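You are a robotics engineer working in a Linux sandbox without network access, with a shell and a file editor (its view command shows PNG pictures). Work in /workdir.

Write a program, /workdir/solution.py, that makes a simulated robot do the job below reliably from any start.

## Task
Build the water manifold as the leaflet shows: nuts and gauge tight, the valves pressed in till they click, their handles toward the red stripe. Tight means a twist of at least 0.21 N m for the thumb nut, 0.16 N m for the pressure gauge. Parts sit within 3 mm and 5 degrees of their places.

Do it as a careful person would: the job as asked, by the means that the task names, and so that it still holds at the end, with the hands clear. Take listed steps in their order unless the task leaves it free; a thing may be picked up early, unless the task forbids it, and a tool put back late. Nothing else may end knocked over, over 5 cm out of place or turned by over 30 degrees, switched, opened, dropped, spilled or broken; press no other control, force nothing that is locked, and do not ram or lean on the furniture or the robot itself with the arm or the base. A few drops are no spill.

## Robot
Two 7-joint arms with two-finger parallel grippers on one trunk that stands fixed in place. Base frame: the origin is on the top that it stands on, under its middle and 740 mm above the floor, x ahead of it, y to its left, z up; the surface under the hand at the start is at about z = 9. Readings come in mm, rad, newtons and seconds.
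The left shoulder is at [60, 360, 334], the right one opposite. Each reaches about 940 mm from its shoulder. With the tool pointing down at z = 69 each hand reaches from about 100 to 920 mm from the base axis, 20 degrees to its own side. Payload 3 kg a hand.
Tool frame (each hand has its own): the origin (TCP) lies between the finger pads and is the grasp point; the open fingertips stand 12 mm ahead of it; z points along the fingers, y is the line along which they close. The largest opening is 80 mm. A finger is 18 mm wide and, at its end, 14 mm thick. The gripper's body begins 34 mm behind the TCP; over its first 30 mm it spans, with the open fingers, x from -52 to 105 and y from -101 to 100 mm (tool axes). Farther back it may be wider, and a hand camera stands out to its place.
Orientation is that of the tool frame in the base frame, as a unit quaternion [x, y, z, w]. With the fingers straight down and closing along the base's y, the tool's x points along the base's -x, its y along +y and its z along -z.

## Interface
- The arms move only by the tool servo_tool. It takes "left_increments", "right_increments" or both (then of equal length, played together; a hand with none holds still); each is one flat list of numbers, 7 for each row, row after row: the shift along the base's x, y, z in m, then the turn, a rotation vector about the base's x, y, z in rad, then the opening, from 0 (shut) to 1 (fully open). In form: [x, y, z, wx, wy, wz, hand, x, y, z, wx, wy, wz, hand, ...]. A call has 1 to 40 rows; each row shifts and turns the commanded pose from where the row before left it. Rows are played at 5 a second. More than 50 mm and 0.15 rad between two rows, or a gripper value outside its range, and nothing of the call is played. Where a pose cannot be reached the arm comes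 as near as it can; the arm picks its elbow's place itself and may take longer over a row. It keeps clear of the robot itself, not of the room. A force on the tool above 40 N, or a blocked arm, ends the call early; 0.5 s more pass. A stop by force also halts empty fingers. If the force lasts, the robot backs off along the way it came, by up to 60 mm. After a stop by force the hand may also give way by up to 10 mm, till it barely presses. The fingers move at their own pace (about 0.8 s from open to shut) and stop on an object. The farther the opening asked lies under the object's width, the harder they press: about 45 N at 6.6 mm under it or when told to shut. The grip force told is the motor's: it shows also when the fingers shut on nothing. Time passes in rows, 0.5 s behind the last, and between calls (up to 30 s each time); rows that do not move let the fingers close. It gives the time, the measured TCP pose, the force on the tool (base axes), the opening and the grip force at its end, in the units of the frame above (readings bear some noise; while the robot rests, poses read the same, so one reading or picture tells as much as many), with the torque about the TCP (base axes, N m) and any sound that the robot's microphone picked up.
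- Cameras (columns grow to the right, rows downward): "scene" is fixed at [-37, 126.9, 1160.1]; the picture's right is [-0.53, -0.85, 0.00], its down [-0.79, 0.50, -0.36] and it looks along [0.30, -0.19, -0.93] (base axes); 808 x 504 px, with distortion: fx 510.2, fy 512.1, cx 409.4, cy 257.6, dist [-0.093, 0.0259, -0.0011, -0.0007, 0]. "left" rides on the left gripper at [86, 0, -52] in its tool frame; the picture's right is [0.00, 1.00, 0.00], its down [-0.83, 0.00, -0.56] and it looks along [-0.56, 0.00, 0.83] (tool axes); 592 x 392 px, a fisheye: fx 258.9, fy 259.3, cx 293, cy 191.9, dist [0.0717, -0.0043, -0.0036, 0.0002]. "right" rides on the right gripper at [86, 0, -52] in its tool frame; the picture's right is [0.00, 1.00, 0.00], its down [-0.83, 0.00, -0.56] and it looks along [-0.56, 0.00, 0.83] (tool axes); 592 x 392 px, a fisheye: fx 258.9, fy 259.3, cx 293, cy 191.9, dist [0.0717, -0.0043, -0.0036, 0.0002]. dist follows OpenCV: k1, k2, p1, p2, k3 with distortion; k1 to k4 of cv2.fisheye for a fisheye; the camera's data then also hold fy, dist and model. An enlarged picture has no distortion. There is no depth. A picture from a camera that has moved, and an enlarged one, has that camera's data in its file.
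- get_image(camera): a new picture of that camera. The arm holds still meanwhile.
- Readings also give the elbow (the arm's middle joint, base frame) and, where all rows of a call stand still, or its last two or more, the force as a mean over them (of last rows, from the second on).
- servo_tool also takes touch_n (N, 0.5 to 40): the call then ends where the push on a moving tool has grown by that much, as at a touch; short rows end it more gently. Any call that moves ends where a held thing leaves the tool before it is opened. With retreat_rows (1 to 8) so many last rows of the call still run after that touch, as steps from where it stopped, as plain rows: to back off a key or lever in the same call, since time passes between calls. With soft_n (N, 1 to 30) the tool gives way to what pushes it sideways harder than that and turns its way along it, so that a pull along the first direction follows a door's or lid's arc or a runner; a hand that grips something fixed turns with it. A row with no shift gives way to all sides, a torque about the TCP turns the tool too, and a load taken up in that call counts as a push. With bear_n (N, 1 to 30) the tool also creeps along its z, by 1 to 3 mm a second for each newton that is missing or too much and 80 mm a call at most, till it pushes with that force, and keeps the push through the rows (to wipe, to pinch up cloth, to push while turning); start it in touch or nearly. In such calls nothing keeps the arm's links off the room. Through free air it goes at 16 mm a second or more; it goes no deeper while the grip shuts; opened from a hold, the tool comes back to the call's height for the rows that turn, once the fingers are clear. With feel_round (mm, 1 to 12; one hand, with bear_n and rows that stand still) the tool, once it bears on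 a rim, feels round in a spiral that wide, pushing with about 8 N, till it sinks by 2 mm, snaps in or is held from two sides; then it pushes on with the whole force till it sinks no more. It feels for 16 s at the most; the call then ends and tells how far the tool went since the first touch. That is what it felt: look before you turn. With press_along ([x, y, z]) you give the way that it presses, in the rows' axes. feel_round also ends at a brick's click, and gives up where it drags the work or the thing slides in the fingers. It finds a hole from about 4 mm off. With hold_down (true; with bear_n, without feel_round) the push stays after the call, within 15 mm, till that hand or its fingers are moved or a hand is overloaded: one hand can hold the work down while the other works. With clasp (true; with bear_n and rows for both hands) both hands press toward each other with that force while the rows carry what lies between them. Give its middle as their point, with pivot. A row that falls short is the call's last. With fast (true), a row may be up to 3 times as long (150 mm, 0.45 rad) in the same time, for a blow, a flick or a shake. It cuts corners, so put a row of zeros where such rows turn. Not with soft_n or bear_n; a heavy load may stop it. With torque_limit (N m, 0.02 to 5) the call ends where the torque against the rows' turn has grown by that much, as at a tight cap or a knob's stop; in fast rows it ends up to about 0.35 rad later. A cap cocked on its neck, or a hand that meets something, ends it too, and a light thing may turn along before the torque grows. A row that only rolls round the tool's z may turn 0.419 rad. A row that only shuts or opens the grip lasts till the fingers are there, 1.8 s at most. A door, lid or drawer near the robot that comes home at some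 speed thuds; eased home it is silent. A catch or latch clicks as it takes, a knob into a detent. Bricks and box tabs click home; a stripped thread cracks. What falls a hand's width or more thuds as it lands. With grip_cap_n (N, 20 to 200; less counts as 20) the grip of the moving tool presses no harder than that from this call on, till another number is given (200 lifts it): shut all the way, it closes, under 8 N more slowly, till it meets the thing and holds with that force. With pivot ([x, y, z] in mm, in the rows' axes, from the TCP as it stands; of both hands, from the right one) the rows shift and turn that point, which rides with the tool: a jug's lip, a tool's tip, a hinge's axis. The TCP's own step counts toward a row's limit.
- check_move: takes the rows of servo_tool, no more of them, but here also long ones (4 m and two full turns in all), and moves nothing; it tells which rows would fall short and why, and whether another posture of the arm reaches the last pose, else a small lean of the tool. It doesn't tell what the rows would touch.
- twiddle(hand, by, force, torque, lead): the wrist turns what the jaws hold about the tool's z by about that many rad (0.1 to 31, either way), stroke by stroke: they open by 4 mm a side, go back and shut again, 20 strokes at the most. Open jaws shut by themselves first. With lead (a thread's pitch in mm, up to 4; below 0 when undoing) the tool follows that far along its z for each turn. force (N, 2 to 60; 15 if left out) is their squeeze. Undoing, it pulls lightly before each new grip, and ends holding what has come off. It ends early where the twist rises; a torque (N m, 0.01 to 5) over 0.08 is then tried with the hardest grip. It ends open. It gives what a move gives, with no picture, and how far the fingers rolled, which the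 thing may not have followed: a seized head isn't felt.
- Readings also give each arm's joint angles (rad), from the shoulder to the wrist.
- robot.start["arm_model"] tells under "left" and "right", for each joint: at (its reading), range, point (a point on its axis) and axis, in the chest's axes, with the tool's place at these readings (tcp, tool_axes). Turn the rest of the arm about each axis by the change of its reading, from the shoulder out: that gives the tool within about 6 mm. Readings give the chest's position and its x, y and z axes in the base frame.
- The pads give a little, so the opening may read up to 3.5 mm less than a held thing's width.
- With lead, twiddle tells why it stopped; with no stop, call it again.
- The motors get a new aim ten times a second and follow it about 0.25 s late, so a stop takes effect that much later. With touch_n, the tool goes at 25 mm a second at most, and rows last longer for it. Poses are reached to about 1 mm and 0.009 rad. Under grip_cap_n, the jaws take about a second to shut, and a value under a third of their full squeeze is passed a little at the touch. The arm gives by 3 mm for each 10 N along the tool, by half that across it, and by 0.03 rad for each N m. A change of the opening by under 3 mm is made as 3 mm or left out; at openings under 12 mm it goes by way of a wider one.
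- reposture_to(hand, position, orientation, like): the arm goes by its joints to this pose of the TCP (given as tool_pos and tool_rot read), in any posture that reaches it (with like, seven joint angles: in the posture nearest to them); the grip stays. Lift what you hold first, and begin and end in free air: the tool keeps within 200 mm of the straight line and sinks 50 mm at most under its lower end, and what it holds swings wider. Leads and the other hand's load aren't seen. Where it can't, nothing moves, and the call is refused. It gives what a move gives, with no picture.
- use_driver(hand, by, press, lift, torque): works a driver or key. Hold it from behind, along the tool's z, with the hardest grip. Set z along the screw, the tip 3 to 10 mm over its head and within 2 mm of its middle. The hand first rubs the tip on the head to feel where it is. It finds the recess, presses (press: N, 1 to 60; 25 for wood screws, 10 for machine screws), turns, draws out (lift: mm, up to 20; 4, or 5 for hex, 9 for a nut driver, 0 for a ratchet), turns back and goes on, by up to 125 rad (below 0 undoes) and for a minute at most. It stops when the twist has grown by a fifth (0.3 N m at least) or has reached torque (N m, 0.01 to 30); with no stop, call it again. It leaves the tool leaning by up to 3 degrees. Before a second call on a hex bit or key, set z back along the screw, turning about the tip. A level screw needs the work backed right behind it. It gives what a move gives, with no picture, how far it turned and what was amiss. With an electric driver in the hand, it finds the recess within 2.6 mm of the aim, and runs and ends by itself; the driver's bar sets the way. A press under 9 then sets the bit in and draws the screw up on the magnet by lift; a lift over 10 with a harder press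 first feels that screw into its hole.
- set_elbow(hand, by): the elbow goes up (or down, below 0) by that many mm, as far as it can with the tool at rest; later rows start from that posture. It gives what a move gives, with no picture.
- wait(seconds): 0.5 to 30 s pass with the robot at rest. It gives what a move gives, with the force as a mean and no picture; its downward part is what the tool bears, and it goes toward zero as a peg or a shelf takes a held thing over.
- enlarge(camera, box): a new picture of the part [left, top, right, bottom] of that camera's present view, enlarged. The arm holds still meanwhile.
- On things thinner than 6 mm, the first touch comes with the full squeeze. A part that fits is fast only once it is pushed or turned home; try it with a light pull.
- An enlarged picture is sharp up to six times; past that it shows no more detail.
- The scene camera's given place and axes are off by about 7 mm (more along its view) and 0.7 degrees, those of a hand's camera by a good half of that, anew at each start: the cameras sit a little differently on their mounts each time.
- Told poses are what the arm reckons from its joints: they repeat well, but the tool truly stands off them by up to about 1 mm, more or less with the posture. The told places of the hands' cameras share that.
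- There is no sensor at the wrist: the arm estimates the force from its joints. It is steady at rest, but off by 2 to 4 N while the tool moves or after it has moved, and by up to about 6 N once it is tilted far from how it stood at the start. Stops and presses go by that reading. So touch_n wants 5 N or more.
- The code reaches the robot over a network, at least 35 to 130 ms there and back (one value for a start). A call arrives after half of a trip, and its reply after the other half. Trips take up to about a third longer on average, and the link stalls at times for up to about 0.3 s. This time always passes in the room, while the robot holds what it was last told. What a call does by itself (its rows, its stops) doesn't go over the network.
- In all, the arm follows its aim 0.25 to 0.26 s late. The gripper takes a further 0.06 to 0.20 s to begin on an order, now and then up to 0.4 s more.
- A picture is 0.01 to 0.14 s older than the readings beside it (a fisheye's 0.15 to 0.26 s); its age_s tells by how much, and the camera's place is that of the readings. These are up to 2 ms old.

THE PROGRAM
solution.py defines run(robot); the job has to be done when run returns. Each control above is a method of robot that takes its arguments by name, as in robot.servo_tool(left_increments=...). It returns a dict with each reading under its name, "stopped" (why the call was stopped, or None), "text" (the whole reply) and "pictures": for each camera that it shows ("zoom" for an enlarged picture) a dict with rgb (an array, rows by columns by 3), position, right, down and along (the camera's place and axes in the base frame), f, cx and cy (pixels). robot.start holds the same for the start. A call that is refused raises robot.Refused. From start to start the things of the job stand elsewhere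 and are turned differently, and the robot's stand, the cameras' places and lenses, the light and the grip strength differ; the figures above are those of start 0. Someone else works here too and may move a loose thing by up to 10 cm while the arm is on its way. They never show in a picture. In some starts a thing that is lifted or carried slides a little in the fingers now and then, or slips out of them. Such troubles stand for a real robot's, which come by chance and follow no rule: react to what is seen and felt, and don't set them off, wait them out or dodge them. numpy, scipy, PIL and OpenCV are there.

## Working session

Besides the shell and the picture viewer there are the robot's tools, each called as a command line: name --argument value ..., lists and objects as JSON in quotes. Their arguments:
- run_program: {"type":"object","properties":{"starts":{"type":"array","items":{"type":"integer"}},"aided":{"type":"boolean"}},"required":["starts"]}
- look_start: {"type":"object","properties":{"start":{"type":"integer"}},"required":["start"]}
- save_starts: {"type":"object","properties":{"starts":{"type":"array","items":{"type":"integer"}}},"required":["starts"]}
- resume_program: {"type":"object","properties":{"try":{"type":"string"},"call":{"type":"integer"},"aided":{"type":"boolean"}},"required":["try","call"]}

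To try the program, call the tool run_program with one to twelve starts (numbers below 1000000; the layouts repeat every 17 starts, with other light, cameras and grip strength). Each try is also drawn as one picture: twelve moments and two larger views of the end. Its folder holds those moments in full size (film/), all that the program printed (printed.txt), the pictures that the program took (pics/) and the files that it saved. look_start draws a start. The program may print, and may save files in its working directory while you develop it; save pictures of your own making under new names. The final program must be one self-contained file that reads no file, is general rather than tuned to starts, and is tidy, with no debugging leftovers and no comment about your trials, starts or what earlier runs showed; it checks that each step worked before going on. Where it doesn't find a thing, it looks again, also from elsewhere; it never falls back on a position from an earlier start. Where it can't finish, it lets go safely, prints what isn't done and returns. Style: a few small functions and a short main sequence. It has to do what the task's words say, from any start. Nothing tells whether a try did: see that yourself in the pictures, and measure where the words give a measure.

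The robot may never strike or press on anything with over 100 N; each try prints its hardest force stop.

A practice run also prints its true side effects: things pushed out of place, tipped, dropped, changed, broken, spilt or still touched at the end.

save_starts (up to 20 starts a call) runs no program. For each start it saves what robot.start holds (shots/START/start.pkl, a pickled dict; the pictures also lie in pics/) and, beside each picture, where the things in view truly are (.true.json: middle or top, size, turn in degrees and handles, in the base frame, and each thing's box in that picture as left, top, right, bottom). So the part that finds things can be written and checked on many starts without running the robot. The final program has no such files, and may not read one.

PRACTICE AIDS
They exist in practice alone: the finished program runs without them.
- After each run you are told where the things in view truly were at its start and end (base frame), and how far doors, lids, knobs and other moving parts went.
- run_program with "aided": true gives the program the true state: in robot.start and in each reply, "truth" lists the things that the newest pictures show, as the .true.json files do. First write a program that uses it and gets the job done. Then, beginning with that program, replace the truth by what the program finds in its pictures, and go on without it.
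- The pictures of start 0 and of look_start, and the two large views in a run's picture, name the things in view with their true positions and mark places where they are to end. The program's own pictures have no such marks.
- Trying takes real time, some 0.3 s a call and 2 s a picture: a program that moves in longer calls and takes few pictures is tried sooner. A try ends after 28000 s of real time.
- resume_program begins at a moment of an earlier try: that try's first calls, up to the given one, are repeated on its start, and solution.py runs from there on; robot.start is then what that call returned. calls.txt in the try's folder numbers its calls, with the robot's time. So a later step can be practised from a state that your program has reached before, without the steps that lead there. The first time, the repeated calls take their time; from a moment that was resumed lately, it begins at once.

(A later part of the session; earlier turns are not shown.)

run_program --starts '[170,171,173,174,175,178,179,181,182,183,184,186]'

```text
start 170: the program ran to its end; ended at 1848 s after 789 calls; force stops 0; side effects: none; picture: runs/040_start170/film.png
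truly, at the start (base frame, mm): hot water manifold middle [370.0, 257.0, 23.0], turned -6.0 degrees; cold water manifold middle [205.0, 161.0, 23.0], turned -7.0 degrees; clamp strap middle [382.0, 422.0, 9.0], turned -145.0 degrees; clamp strap middle [527.0, 97.0, 9.0], turned 37.0 degrees; hot outlet valve middle [202.0, -362.0, 12.0], turned 67.0 degrees; hot outlet valve middle [191.0, -231.0, 12.0], turned -109.0 degrees; hot outlet valve middle [576.0, -316.0, 12.0], turned 119.0 degrees; cold outlet valve middle [210.0, -490.0, 12.0], turned -107.0 degrees; cold outlet valve middle [522.0, -194.0, 12.0], turned -159.0 degrees; cold outlet valve middle [578.0, -493.0, 12.0], turned -16.0 degrees; thumb nut middle [476.0, -390.0, 30.0], turned -97.0 degrees; thumb nut middle [382.0, -434.0, 30.0], turned -70.0 degrees; pressure gauge middle [542.0, -69.0, 21.0], turned -37.0 degrees; manifold leaflet middle [702.0, -41.0, 133.0], turned -89.0 degrees
truly, at the end (base frame, mm): hot water manifold middle [295.0, -77.0, 49.0], turned -90.0 degrees; cold water manifold middle [386.0, -78.0, 49.0], turned -90.0 degrees; clamp strap middle [341.0, 45.0, 55.0], turned -90.0 degrees; clamp strap middle [340.0, -225.0, 55.0], turned -90.0 degrees; hot outlet valve middle [289.0, -54.0, 91.0], turned -90.0 degrees; hot outlet valve middle [289.0, -110.0, 91.0], turned -90.0 degrees; hot outlet valve middle [289.0, 2.0, 91.0], turned -91.0 degrees; cold outlet valve middle [380.0, 1.0, 91.0], turned -90.0 degrees; cold outlet valve middle [380.0, -55.0, 91.0], turned -91.0 degrees; cold outlet valve middle [380.0, -111.0, 91.0], turned -90.0 degrees; thumb nut middle [340.0, 45.0, 73.0], turned -93.0 degrees; thumb nut middle [340.0, -225.0, 73.0], turned 27.0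 degrees; pressure gauge middle [386.0, -174.0, 85.0], turned -37.0 degrees
Trouble: the red valve did not sit in its place
Trouble: the red valve did not sit in its place
The manifold is built.

start 171: the program ran to its end; ended at 1917 s after 803 calls; force stops 0; side effects: none; picture: runs/040_start171/film.png
truly, at the start (base frame, mm): hot water manifold middle [360.0, 647.0, 23.0], turned 0.0 degrees; cold water manifold middle [318.0, 548.0, 23.0], turned 14.0 degrees; clamp strap middle [190.0, 751.0, 9.0], turned 112.0 degrees; clamp strap middle [545.0, 765.0, 9.0], turned 158.0 degrees; hot outlet valve middle [516.0, 363.0, 12.0], turned 178.0 degrees; hot outlet valve middle [621.0, -57.0, 12.0], turned 73.0 degrees; hot outlet valve middle [426.0, -238.0, 12.0], turned 82.0 degrees; cold outlet valve middle [354.0, 100.0, 34.0], turned -97.0 degrees; cold outlet valve middle [501.0, 198.0, 12.0], turned 133.0 degrees; thumb nut middle [374.0, 2.0, 30.0], turned -113.0 degrees; thumb nut middle [421.0, -68.0, 30.0], turned -121.0 degrees; pressure gauge middle [555.0, -107.0, 21.0], turned 1.0 degrees; manifold leaflet middle [703.0, 399.0, 133.0], turned -90.0 degrees
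truly, at the end (base frame, mm): hot water manifold middle [295.0, 323.0, 49.0], turned -90.0 degrees; cold water manifold middle [385.0, 323.0, 49.0], turned -90.0 degrees; clamp strap middle [340.0, 444.0, 55.0], turned 90.0 degrees; clamp strap middle [341.0, 175.0, 55.0], turned 90.0 degrees; hot outlet valve middle [290.0, 346.0, 91.0], turned -90.0 degrees; hot outlet valve middle [289.0, 290.0, 91.0], turned -90.0 degrees; hot outlet valve middle [289.0, 402.0, 91.0], turned -90.0 degrees; cold outlet valve middle [380.0, 290.0, 91.0], turned -90.0 degrees; cold outlet valve middle [380.0, 346.0, 90.0], turned -90.0 degrees; cold outlet valve middle [380.0, 402.0, 91.0], turned -90.0 degrees; thumb nut middle [340.0, 175.0, 73.0], turned -142.0 degrees; thumb nut middle [340.0, 445.0, 73.0], turned 127.0 degrees; pressure gauge middle [385.0, 227.0, 85.0], turned 81.0 degrees; manifold leaflet middle [703.0, 399.0, 133.0], turned -90.0 degrees
Trouble: the blue bar has slipped out
Trouble: the red valve has slipped out
The manifold is built.

start 173: the program ran to its end; ended at 2016 s after 853 calls; force stops 0; side effects: none; picture: runs/040_start173/film.png
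truly, at the start (base frame, mm): hot water manifold middle [417.0, 397.0, 23.0], turned -165.0 degrees; cold water manifold middle [323.0, 279.0, 23.0], turned 177.0 degrees; clamp strap middle [255.0, 550.0, 9.0], turned 170.0 degrees; clamp strap middle [477.0, 553.0, 9.0], turned 118.0 degrees; hot outlet valve middle [491.0, -141.0, 12.0], turned 100.0 degrees; hot outlet valve middle [505.0, -382.0, 12.0], turned -90.0 degrees; hot outlet valve middle [578.0, -222.0, 12.0], turned 135.0 degrees; cold outlet valve middle [219.0, -421.0, 12.0], turned 30.0 degrees; cold outlet valve middle [133.0, -140.0, 12.0], turned -13.0 degrees; cold outlet valve middle [357.0, -145.0, 34.0], turned -127.0 degrees; thumb nut middle [412.0, -245.0, 30.0], turned -91.0 degrees; thumb nut middle [425.0, -297.0, 30.0], turned -80.0 degrees; pressure gauge middle [474.0, 3.0, 21.0], turned -158.0 degrees; manifold leaflet middle [656.0, 58.0, 133.0], turned -90.0 degrees
truly, at the end (base frame, mm): hot water manifold middle [245.0, 74.0, 49.0], turned -90.0 degrees; cold water manifold middle [335.0, 73.0, 49.0], turned -90.0 degrees; clamp strap middle [291.0, 195.0, 55.0], turned 90.0 degrees; clamp strap middle [290.0, -75.0, 55.0], turned -90.0 degrees; hot outlet valve middle [240.0, 153.0, 91.0], turned -90.0 degrees; hot outlet valve middle [239.0, 97.0, 91.0], turned -90.0 degrees; hot outlet valve middle [239.0, 41.0, 91.0], turned -90.0 degrees; cold outlet valve middle [330.0, 152.0, 91.0], turned -90.0 degrees; cold outlet valve middle [330.0, 96.0, 91.0], turned -90.0 degrees; cold outlet valve middle [330.0, 40.0, 91.0], turned -90.0 degrees; thumb nut middle [290.0, -75.0, 73.0], turned -138.0 degrees; thumb nut middle [290.0, 195.0, 73.0], turned 125.0 degrees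; pressure gauge middle [335.0, -23.0, 85.0], turned 152.0 degrees
Trouble: the blue valve has slid in the fingers
Trouble: the blue valve has slipped out
Trouble: the blue valve lay in a tight spot
Trouble: the blue valve lay in a tight spot
The manifold is built.

start 174: the program ran to its end; ended at 1725 s after 719 calls; force stops 0; side effects: none; picture: runs/040_start174/film.png
truly, at the start (base frame, mm): hot water manifold middle [451.0, 374.0, 23.0], turned -2.0 degrees; cold water manifold middle [336.0, 260.0, 23.0], turned 0.0 degrees; clamp strap middle [306.0, 496.0, 9.0], turned 101.0 degrees; clamp strap middle [616.0, 435.0, 9.0], turned 87.0 degrees; hot outlet valve middle [526.0, -131.0, 12.0], turned 173.0 degrees; hot outlet valve middle [524.0, -479.0, 12.0], turned -176.0 degrees; hot outlet valve middle [568.0, -258.0, 12.0], turned -172.0 degrees; cold outlet valve middle [223.0, -422.0, 12.0], turned 176.0 degrees; cold outlet valve middle [589.0, -358.0, 12.0], turned -57.0 degrees; cold outlet valve middle [513.0, 57.0, 12.0], turned -95.0 degrees; thumb nut middle [435.0, -294.0, 30.0], turned -128.0 degrees; thumb nut middle [448.0, -376.0, 30.0], turned -99.0 degrees; pressure gauge middle [389.0, -500.0, 21.0], turned -175.0 degrees; manifold leaflet middle [697.0, 18.0, 133.0], turned -88.0 degrees
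truly, at the end (base frame, mm): hot water manifold middle [295.0, 23.0, 49.0], turned -90.0 degrees; cold water manifold middle [385.0, 22.0, 49.0], turned -90.0 degrees; clamp strap middle [340.0, 144.0, 55.0], turned 90.0 degrees; clamp strap middle [340.0, -126.0, 55.0], turned -90.0 degrees; hot outlet valve middle [289.0, 46.0, 91.0], turned -90.0 degrees; hot outlet valve middle [289.0, -10.0, 91.0], turned -90.0 degrees; hot outlet valve middle [289.0, 102.0, 91.0], turned -90.0 degrees; cold outlet valve middle [380.0, 101.0, 91.0], turned -90.0 degrees; cold outlet valve middle [379.0, 46.0, 91.0], turned -90.0 degrees; cold outlet valve middle [379.0, -10.0, 91.0], turned -90.0 degrees; thumb nut middle [340.0, -125.0, 73.0], turned 84.0 degrees; thumb nut middle [340.0, 145.0, 73.0], turned -66.0 degrees; pressure gauge middle [385.0, -74.0, 85.0], turned -76.0 degrees
Trouble: the nut was not where the fingers went
The manifold is built.

start 175: the program ran to its end; ended at 1932 s after 776 calls; force stops 0; side effects: none; picture: runs/040_start175/film.png
truly, at the start (base frame, mm): hot water manifold middle [539.0, 334.0, 23.0], turned -13.0 degrees; cold water manifold middle [287.0, 56.0, 23.0], turned 0.0 degrees; clamp strap middle [300.0, 197.0, 9.0], turned -50.0 degrees; clamp strap middle [518.0, -35.0, 9.0], turned -128.0 degrees; hot outlet valve middle [519.0, -680.0, 12.0], turned -9.0 degrees; hot outlet valve middle [487.0, -312.0, 12.0], turned 41.0 degrees; hot outlet valve middle [551.0, -393.0, 12.0], turned -105.0 degrees; cold outlet valve middle [305.0, -717.0, 12.0], turned 156.0 degrees; cold outlet valve middle [202.0, -428.0, 12.0], turned 42.0 degrees; thumb nut middle [462.0, -456.0, 30.0], turned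 -74.0 degrees; thumb nut middle [468.0, -550.0, 30.0], turned -63.0 degrees; pressure gauge middle [521.0, -166.0, 21.0], turned 131.0 degrees; manifold leaflet middle [698.0, -263.0, 133.0], turned -92.0 degrees
truly, at the end (base frame, mm): hot water manifold middle [295.0, -178.0, 49.0], turned -90.0 degrees; cold water manifold middle [385.0, -178.0, 49.0], turned -90.0 degrees; clamp strap middle [341.0, -55.0, 55.0], turned -90.0 degrees; clamp strap middle [340.0, -326.0, 55.0], turned 90.0 degrees; hot outlet valve middle [289.0, -99.0, 91.0], turned -90.0 degrees; hot outlet valve middle [289.0, -211.0, 91.0], turned -90.0 degrees; hot outlet valve middle [289.0, -155.0, 91.0], turned -90.0 degrees; cold outlet valve middle [379.0, -99.0, 90.0], turned -89.0 degrees; cold outlet valve middle [379.0, -211.0, 90.0], turned -90.0 degrees; cold outlet valve middle [379.0, -155.0, 90.0], turned -90.0 degrees; thumb nut middle [340.0, -325.0, 73.0], turned 106.0 degrees; thumb nut middle [340.0, -55.0, 73.0], turned -16.0 degrees; pressure gauge middle [385.0, -274.0, 85.0], turned 101.0 degrees; manifold leaflet middle [698.0, -263.0, 133.0], turned -92.0 degrees
Trouble: the blue valve lay in a tight spot
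Trouble: the red valve did not sit in its place
The manifold is built.

start 178: the program ran to its end; ended at 2131 s after 896 calls; force stops 0; side effects: none; picture: runs/040_start178/film.png
truly, at the start (base frame, mm): hot water manifold middle [553.0, 268.0, 23.0], turned -8.0 degrees; cold water manifold middle [383.0, 165.0, 23.0], turned 3.0 degrees; clamp strap middle [211.0, 329.0, 9.0], turned -56.0 degrees; clamp strap middle [466.0, 397.0, 9.0], turned 100.0 degrees; hot outlet valve middle [503.0, -253.0, 12.0], turned -13.0 degrees; hot outlet valve middle [162.0, -431.0, 12.0], turned -96.0 degrees; hot outlet valve middle [234.0, -316.0, 12.0], turned 52.0 degrees; cold outlet valve middle [235.0, -608.0, 12.0], turned 156.0 degrees; cold outlet valve middle [619.0, -502.0, 12.0], turned 67.0 degrees; thumb nut middle [404.0, -422.0, 30.0], turned -100.0 degrees; thumb nut middle [469.0, -403.0, 30.0], turned -109.0 degrees; pressure gauge middle [157.0, -132.0, 21.0], turned -34.0 degrees; manifold leaflet middle [661.0, -108.0, 133.0], turned -79.0 degrees
truly, at the end (base frame, mm): hot water manifold middle [295.0, -78.0, 49.0], turned -90.0 degrees; cold water manifold middle [386.0, -78.0, 49.0], turned -90.0 degrees; clamp strap middle [340.0, 46.0, 55.0], turned -90.0 degrees; clamp strap middle [341.0, -225.0, 55.0], turned -90.0 degrees; hot outlet valve middle [289.0, 1.0, 91.0], turned -90.0 degrees; hot outlet valve middle [290.0, -111.0, 91.0], turned -90.0 degrees; hot outlet valve middle [289.0, -55.0, 91.0], turned -90.0 degrees; cold outlet valve middle [380.0, 1.0, 90.0], turned -90.0 degrees; cold outlet valve middle [380.0, -55.0, 90.0], turned -90.0 degrees; cold outlet valve middle [380.0, -111.0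, 90.0], turned -90.0 degrees; thumb nut middle [340.0, -225.0, 73.0], turned -6.0 degrees; thumb nut middle [340.0, 45.0, 73.0], turned -143.0 degrees; pressure gauge middle [386.0, -174.0, 85.0], turned -91.0 degrees
Trouble: the blue bar has slipped out
Trouble: the nut seems to have been moved
Trouble: the red valve was not where the fingers went
Trouble: the red valve was not where the fingers went
Trouble: the red valve did not sit in its place
The manifold is built.

start 179: the program ran to its end; ended at 1859 s after 768 calls; force stops 0; side effects: none; picture: runs/040_start179/film.png
truly, at the start (base frame, mm): hot water manifold middle [245.0, 680.0, 23.0], turned -6.0 degrees; cold water manifold middle [366.0, 575.0, 23.0], turned -3.0 degrees; clamp strap middle [513.0, 759.0, 9.0], turned -23.0 degrees; clamp strap middle [488.0, 343.0, 9.0], turned -168.0 degrees; hot outlet valve middle [583.0, -71.0, 12.0], turned -4.0 degrees; hot outlet valve middle [517.0, 173.0, 12.0], turned 166.0 degrees; hot outlet valve middle [163.0, -107.0, 12.0], turned 98.0 degrees; cold outlet valve middle [114.0, 39.0, 12.0], turned -84.0 degrees; cold outlet valve middle [527.0, -198.0, 12.0], turned -63.0 degrees; cold outlet valve middle [185.0, -9.0, 12.0], turned 71.0 degrees; thumb nut middle [469.0, 9.0, 30.0], turned -91.0 degrees; thumb nut middle [382.0, -93.0, 30.0], turned -110.0 degrees; pressure gauge middle [229.0, 92.0, 21.0], turned 45.0 degrees; manifold leaflet middle [689.0, 304.0, 133.0], turned -88.0 degrees
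truly, at the end (base frame, mm): hot water manifold middle [295.0, 322.0, 49.0], turned -90.0 degrees; cold water manifold middle [386.0, 323.0, 49.0], turned -90.0 degrees; clamp strap middle [341.0, 175.0, 55.0], turned -89.0 degrees; clamp strap middle [340.0, 444.0, 55.0], turned -90.0 degrees; hot outlet valve middle [289.0, 401.0, 91.0], turned -90.0 degrees; hot outlet valve middle [290.0, 345.0, 91.0], turned -90.0 degrees; hot outlet valve middle [290.0, 289.0, 91.0], turned -90.0 degrees; cold outlet valve middle [380.0, 346.0, 91.0], turned -90.0 degrees; cold outlet valve middle [380.0, 290.0, 90.0], turned -90.0 degrees; cold outlet valve middle [380.0, 402.0, 91.0], turned -90.0 degrees; thumb nut middle [340.0, 175.0, 73.0], turned -117.0 degrees; thumb nut middle [340.0, 445.0, 73.0], turned 125.0 degrees; pressure gauge middle [386.0, 227.0, 85.0], turned 81.0 degrees; manifold leaflet middle [689.0, 304.0, 133.0], turned -88.0 degrees
Trouble: the blue valve seems to have been moved
The manifold is built.

start 181: the program ran to its end; ended at 1809 s after 747 calls; force stops 1, the hardest at 40 N; side effects: none; picture: runs/040_start181/film.png
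truly, at the start (base frame, mm): hot water manifold middle [203.0, 579.0, 23.0], turned 12.0 degrees; cold water manifold middle [530.0, 563.0, 23.0], turned -90.0 degrees; clamp strap middle [175.0, 693.0, 9.0], turned -100.0 degrees; clamp strap middle [388.0, 867.0, 9.0], turned 2.0 degrees; hot outlet valve middle [286.0, -195.0, 12.0], turned 13.0 degrees; hot outlet valve middle [412.0, 91.0, 28.0], turned -90.0 degrees; hot outlet valve middle [169.0, 71.0, 12.0], turned 73.0 degrees; cold outlet valve middle [402.0, -210.0, 12.0], turned -24.0 degrees; cold outlet valve middle [489.0, -165.0, 12.0], turned 155.0 degrees; cold outlet valve middle [277.0, 97.0, 12.0], turned 7.0 degrees; thumb nut middle [466.0, 11.0, 30.0], turned -72.0 degrees; thumb nut middle [486.0, -64.0, 30.0], turned -72.0 degrees; pressure gauge middle [572.0, -105.0, 21.0], turned -157.0 degrees; manifold leaflet middle [671.0, 323.0, 133.0], turned -91.0 degrees
truly, at the end (base frame, mm): hot water manifold middle [295.0, 322.0, 49.0], turned -90.0 degrees; cold water manifold middle [385.0, 323.0, 49.0], turned -90.0 degrees; clamp strap middle [339.0, 445.0, 55.0], turned 90.0 degrees; clamp strap middle [341.0, 175.0, 55.0], turned -90.0 degrees; hot outlet valve middle [290.0, 401.0, 91.0], turned -90.0 degrees; hot outlet valve middle [290.0, 290.0, 91.0], turned -90.0 degrees; hot outlet valve middle [290.0, 346.0, 91.0], turned -90.0 degrees; cold outlet valve middle [379.0, 402.0, 91.0], turned -90.0 degrees; cold outlet valve middle [379.0, 290.0, 91.0], turned -90.0 degrees; cold outlet valve middle [379.0, 346.0, 91.0], turned -90.0 degrees; thumb nut middle [340.0, 175.0, 73.0], turned -80.0 degrees; thumb nut middle [340.0, 445.0, 73.0], turned 163.0 degrees; pressure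 gauge middle [385.0, 227.0, 85.0], turned 114.0 degrees; manifold leaflet middle [671.0, 323.0, 133.0], turned -91.0 degrees
Trouble: the strap seems to have been moved
Trouble: the gauge has not caught its thread
Trouble: the gauge has not caught its thread
The manifold is built.

start 182: the program ran to its end; ended at 1781 s after 721 calls; force stops 0; side effects: none; picture: runs/040_start182/film.png
truly, at the start (base frame, mm): hot water manifold middle [491.0, 660.0, 23.0], turned 6.0 degrees; cold water manifold middle [269.0, 542.0, 23.0], turned 16.0 degrees; clamp strap middle [284.0, 852.0, 9.0], turned 111.0 degrees; clamp strap middle [497.0, 772.0, 9.0], turned -68.0 degrees; hot outlet valve middle [554.0, 186.0, 12.0], turned 171.0 degrees; hot outlet valve middle [598.0, -114.0, 12.0], turned 156.0 degrees; hot outlet valve middle [573.0, -12.0, 12.0], turned -143.0 degrees; cold outlet valve middle [102.0, 79.0, 12.0], turned -168.0 degrees; cold outlet valve middle [345.0, 95.0, 34.0], turned 43.0 degrees; cold outlet valve middle [204.0, -184.0, 12.0], turned 165.0 degrees; thumb nut middle [473.0, 10.0, 30.0], turned -56.0 degrees; thumb nut middle [463.0, -95.0, 30.0], turned -99.0 degrees; pressure gauge middle [260.0, 37.0, 21.0], turned 57.0 degrees; manifold leaflet middle [694.0, 287.0, 133.0], turned -89.0 degrees
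truly, at the end (base frame, mm): hot water manifold middle [295.0, 323.0, 49.0], turned -90.0 degrees; cold water manifold middle [385.0, 323.0, 49.0], turned -90.0 degrees; clamp strap middle [340.0, 444.0, 55.0], turned 90.0 degrees; clamp strap middle [339.0, 175.0, 55.0], turned -89.0 degrees; hot outlet valve middle [289.0, 402.0, 91.0], turned -91.0 degrees; hot outlet valve middle [289.0, 347.0, 91.0], turned -90.0 degrees; hot outlet valve middle [289.0, 291.0, 91.0], turned -91.0 degrees; cold outlet valve middle [379.0, 402.0, 90.0], turned -90.0 degrees; cold outlet valve middle [379.0, 290.0, 90.0], turned -90.0 degrees; cold outlet valve middle [379.0, 346.0, 90.0], turned -90.0 degrees; thumb nut middle [340.0, 445.0, 73.0], turned 163.0 degrees; thumb nut middle [340.0, 175.0, 73.0], turned -85.0 degrees; pressure gauge middle [385.0, 227.0, 85.0], turned -50.0 degrees; manifold leaflet middle [694.0, 287.0, 133.0], turned -89.0 degrees
The manifold is built.

start 183: the program ran to its end; ended at 1829 s after 750 calls; force stops 0; side effects: none; picture: runs/040_start183/film.png
truly, at the start (base frame, mm): hot water manifold middle [312.0, 451.0, 23.0], turned 2.0 degrees; cold water manifold middle [423.0, 373.0, 23.0], turned -3.0 degrees; clamp strap middle [309.0, 565.0, 9.0], turned 175.0 degrees; clamp strap middle [555.0, 570.0, 9.0], turned 159.0 degrees; hot outlet valve middle [486.0, -16.0, 12.0], turned -90.0 degrees; hot outlet valve middle [153.0, 176.0, 12.0], turned -128.0 degrees; hot outlet valve middle [122.0, -14.0, 12.0], turned -11.0 degrees; cold outlet valve middle [103.0, -136.0, 12.0], turned -48.0 degrees; cold outlet valve middle [174.0, -241.0, 12.0], turned -95.0 degrees; cold outlet valve middle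 [251.0, -102.0, 32.0], turned -5.0 degrees; thumb nut middle [424.0, -244.0, 30.0], turned -100.0 degrees; thumb nut middle [328.0, -243.0, 30.0], turned -70.0 degrees; pressure gauge middle [416.0, 104.0, 21.0], turned -152.0 degrees; manifold leaflet middle [635.0, 57.0, 133.0], turned -90.0 degrees
truly, at the end (base frame, mm): hot water manifold middle [244.0, 123.0, 49.0], turned -90.0 degrees; cold water manifold middle [335.0, 123.0, 49.0], turned -90.0 degrees; clamp strap middle [290.0, 245.0, 55.0], turned 90.0 degrees; clamp strap middle [290.0, -26.0, 55.0], turned -90.0 degrees; hot outlet valve middle [239.0, 202.0, 91.0], turned -90.0 degrees; hot outlet valve middle [239.0, 90.0, 91.0], turned -90.0 degrees; hot outlet valve middle [239.0, 146.0, 91.0], turned -91.0 degrees; cold outlet valve middle [329.0, 202.0, 91.0], turned -91.0 degrees; cold outlet valve middle [329.0, 146.0, 91.0], turned -90.0 degrees; cold outlet valve middle [329.0, 90.0, 91.0], turned -90.0 degrees; thumb nut middle [290.0, 245.0, 73.0], turned -99.0 degrees; thumb nut middle [290.0, -25.0, 73.0], turned -112.0 degrees; pressure gauge middle [335.0, 27.0, 85.0], turned 142.0 degrees; manifold leaflet middle [635.0, 57.0, 133.0], turned -90.0 degrees
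The manifold is built.

start 184: the program ran to its end; ended at 1780 s after 739 calls; force stops 0; side effects: none; picture: runs/040_start184/film.png
truly, at the start (base frame, mm): hot water manifold middle [518.0, 50.0, 23.0], turned -84.0 degrees; cold water manifold middle [231.0, 171.0, 23.0], turned 3.0 degrees; clamp strap middle [515.0, 279.0, 9.0], turned 89.0 degrees; clamp strap middle [327.0, 380.0, 9.0], turned -139.0 degrees; hot outlet valve middle [418.0, -585.0, 12.0], turned -35.0 degrees; hot outlet valve middle [220.0, -521.0, 12.0], turned 41.0 degrees; hot outlet valve middle [546.0, -201.0, 12.0], turned 95.0 degrees; cold outlet valve middle [656.0, -515.0, 12.0], turned 39.0 degrees; cold outlet valve middle [597.0, -350.0, 12.0], turned -98.0 degrees; cold outlet valve middle [468.0, -216.0, 12.0], turned 108.0 degrees; thumb nut middle [403.0, -369.0, 30.0], turned -73.0 degrees; thumb nut middle [470.0, -418.0, 30.0], turned -75.0 degrees; pressure gauge middle [256.0, -362.0, 21.0], turned -81.0 degrees; manifold leaflet middle [701.0, -68.0, 133.0], turned -86.0 degrees
truly, at the end (base frame, mm): hot water manifold middle [295.0, -78.0, 49.0], turned -90.0 degrees; cold water manifold middle [386.0, -77.0, 49.0], turned -90.0 degrees; clamp strap middle [339.0, -225.0, 55.0], turned -90.0 degrees; clamp strap middle [340.0, 45.0, 55.0], turned -90.0 degrees; hot outlet valve middle [289.0, 1.0, 91.0], turned -90.0 degrees; hot outlet valve middle [289.0, -55.0, 91.0], turned -90.0 degrees; hot outlet valve middle [289.0, -111.0, 91.0], turned -90.0 degrees; cold outlet valve middle [380.0, -54.0, 90.0], turned -90.0 degrees; cold outlet valve middle [380.0, 2.0, 90.0], turned -90.0 degrees; cold outlet valve middle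 [380.0, -110.0, 90.0], turned -90.0 degrees; thumb nut middle [340.0, -225.0, 73.0], turned -130.0 degrees; thumb nut middle [340.0, 45.0, 73.0], turned -55.0 degrees; pressure gauge middle [385.0, -173.0, 85.0], turned -55.0 degrees
Trouble: the blue bar seems to have been moved
The manifold is built.

start 186: the program ran to its end; ended at 1792 s after 777 calls; force stops 0; side effects: none; picture: runs/040_start186/film.png
truly, at the start (base frame, mm): hot water manifold middle [446.0, 551.0, 23.0], turned 5.0 degrees; cold water manifold middle [323.0, 462.0, 23.0], turned -177.0 degrees; clamp strap middle [351.0, 761.0, 9.0], turned -3.0 degrees; clamp strap middle [633.0, 669.0, 9.0], turned -134.0 degrees; hot outlet valve middle [148.0, -167.0, 12.0], turned 18.0 degrees; hot outlet valve middle [163.0, 72.0, 12.0], turned -54.0 degrees; hot outlet valve middle [159.0, -41.0, 12.0], turned -87.0 degrees; cold outlet valve middle [253.0, -279.0, 12.0], turned -133.0 degrees; cold outlet valve middle [485.0, 32.0, 12.0], turned 23.0 degrees; cold outlet valve middle [359.0, -319.0, 12.0], turned 167.0 degrees; thumb nut middle [407.0, -70.0, 30.0], turned -78.0 degrees; thumb nut middle [398.0, -169.0, 30.0], turned -96.0 degrees; pressure gauge middle [528.0, 165.0, 21.0], turned 67.0 degrees; manifold leaflet middle [662.0, 190.0, 133.0], turned -96.0 degrees
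truly, at the end (base frame, mm): hot water manifold middle [295.0, 222.0, 49.0], turned -90.0 degrees; cold water manifold middle [385.0, 223.0, 49.0], turned -90.0 degrees; clamp strap middle [341.0, 345.0, 55.0], turned -90.0 degrees; clamp strap middle [341.0, 75.0, 55.0], turned 90.0 degrees; hot outlet valve middle [289.0, 189.0, 91.0], turned -90.0 degrees; hot outlet valve middle [289.0, 246.0, 91.0], turned -90.0 degrees; hot outlet valve middle [289.0, 301.0, 91.0], turned -90.0 degrees; cold outlet valve middle [380.0, 190.0, 91.0], turned -90.0 degrees; cold outlet valve middle [379.0, 302.0, 90.0], turned -90.0 degrees; cold outlet valve middle [380.0, 246.0, 91.0], turned -90.0 degrees; thumb nut middle [340.0, 75.0, 73.0], turned -142.0 degrees; thumb nut middle [340.0, 345.0, 73.0], turned -80.0 degrees; pressure gauge middle [386.0, 127.0, 85.0], turned 90.0 degrees
The manifold is built.
```

```bash
cd /workdir; cp solution.py bak/solution_040.py; ls runs/040_start181 | head; ls runs/040_start181/film; grep -v "^[0-9]* [0-9.]* s [a-z_]*$" runs/040_start181/calls.txt | head -40 | cut -c1-200; for d in runs/040_*; do echo $d $(grep -c twiddle $d/calls.txt); done
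```

```text
calls.txt
film
film.png
pics
printed.txt
solution.py
00_0s.png
01_38s.png
02_81s.png
03_169s.png
04_244s.png
05_339s.png
06_481s.png
07_821s.png
08_1182s.png
09_1385s.png
10_1620s.png
11_1809s.png
runs/040_start170 8
runs/040_start171 8
runs/040_start173 8
runs/040_start174 7
runs/040_start175 9
runs/040_start178 8
runs/040_start179 9
runs/040_start181 8
runs/040_start182 7
runs/040_start183 7
runs/040_start184 9
runs/040_start186 7
```

View /workdir/runs/040_start181/film.png

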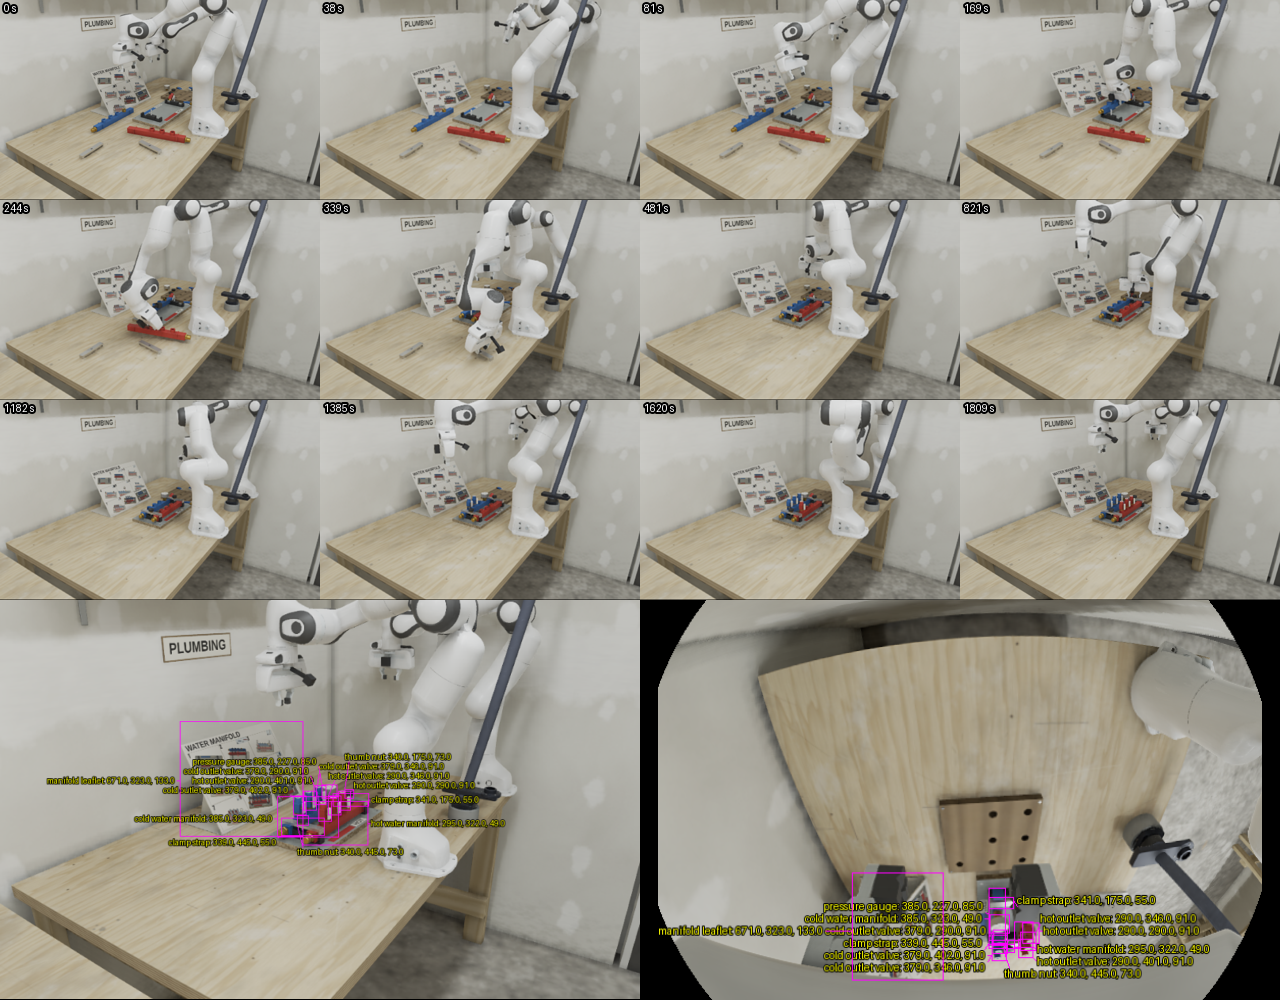

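```bash
cd /workdir && ls runs/040_start181/pics | tail -4 && python3 - <<'E'
import glob,cv2,numpy as np
ims=[]
for d in sorted(glob.glob('runs/040_*')):
    f=sorted(glob.glob(d+'/pics/*.png'),key=lambda p:int(p.split('/')[-1].split('_')[0]))[-1]
    im=cv2.resize(cv2.imread(f),(592,392)); cv2.putText(im,d[-3:]+' '+f.split('/')[-1],(60,25),0,.7,(0,255,0),2); ims.append(im)
cv2.imwrite('ends040.png',np.vstack([np.hstack(ims[k:k+3]) for k in range(0,12,3)]))
E
```

```text
796_right.json
796_right.png
802_left.json
802_left.png
```

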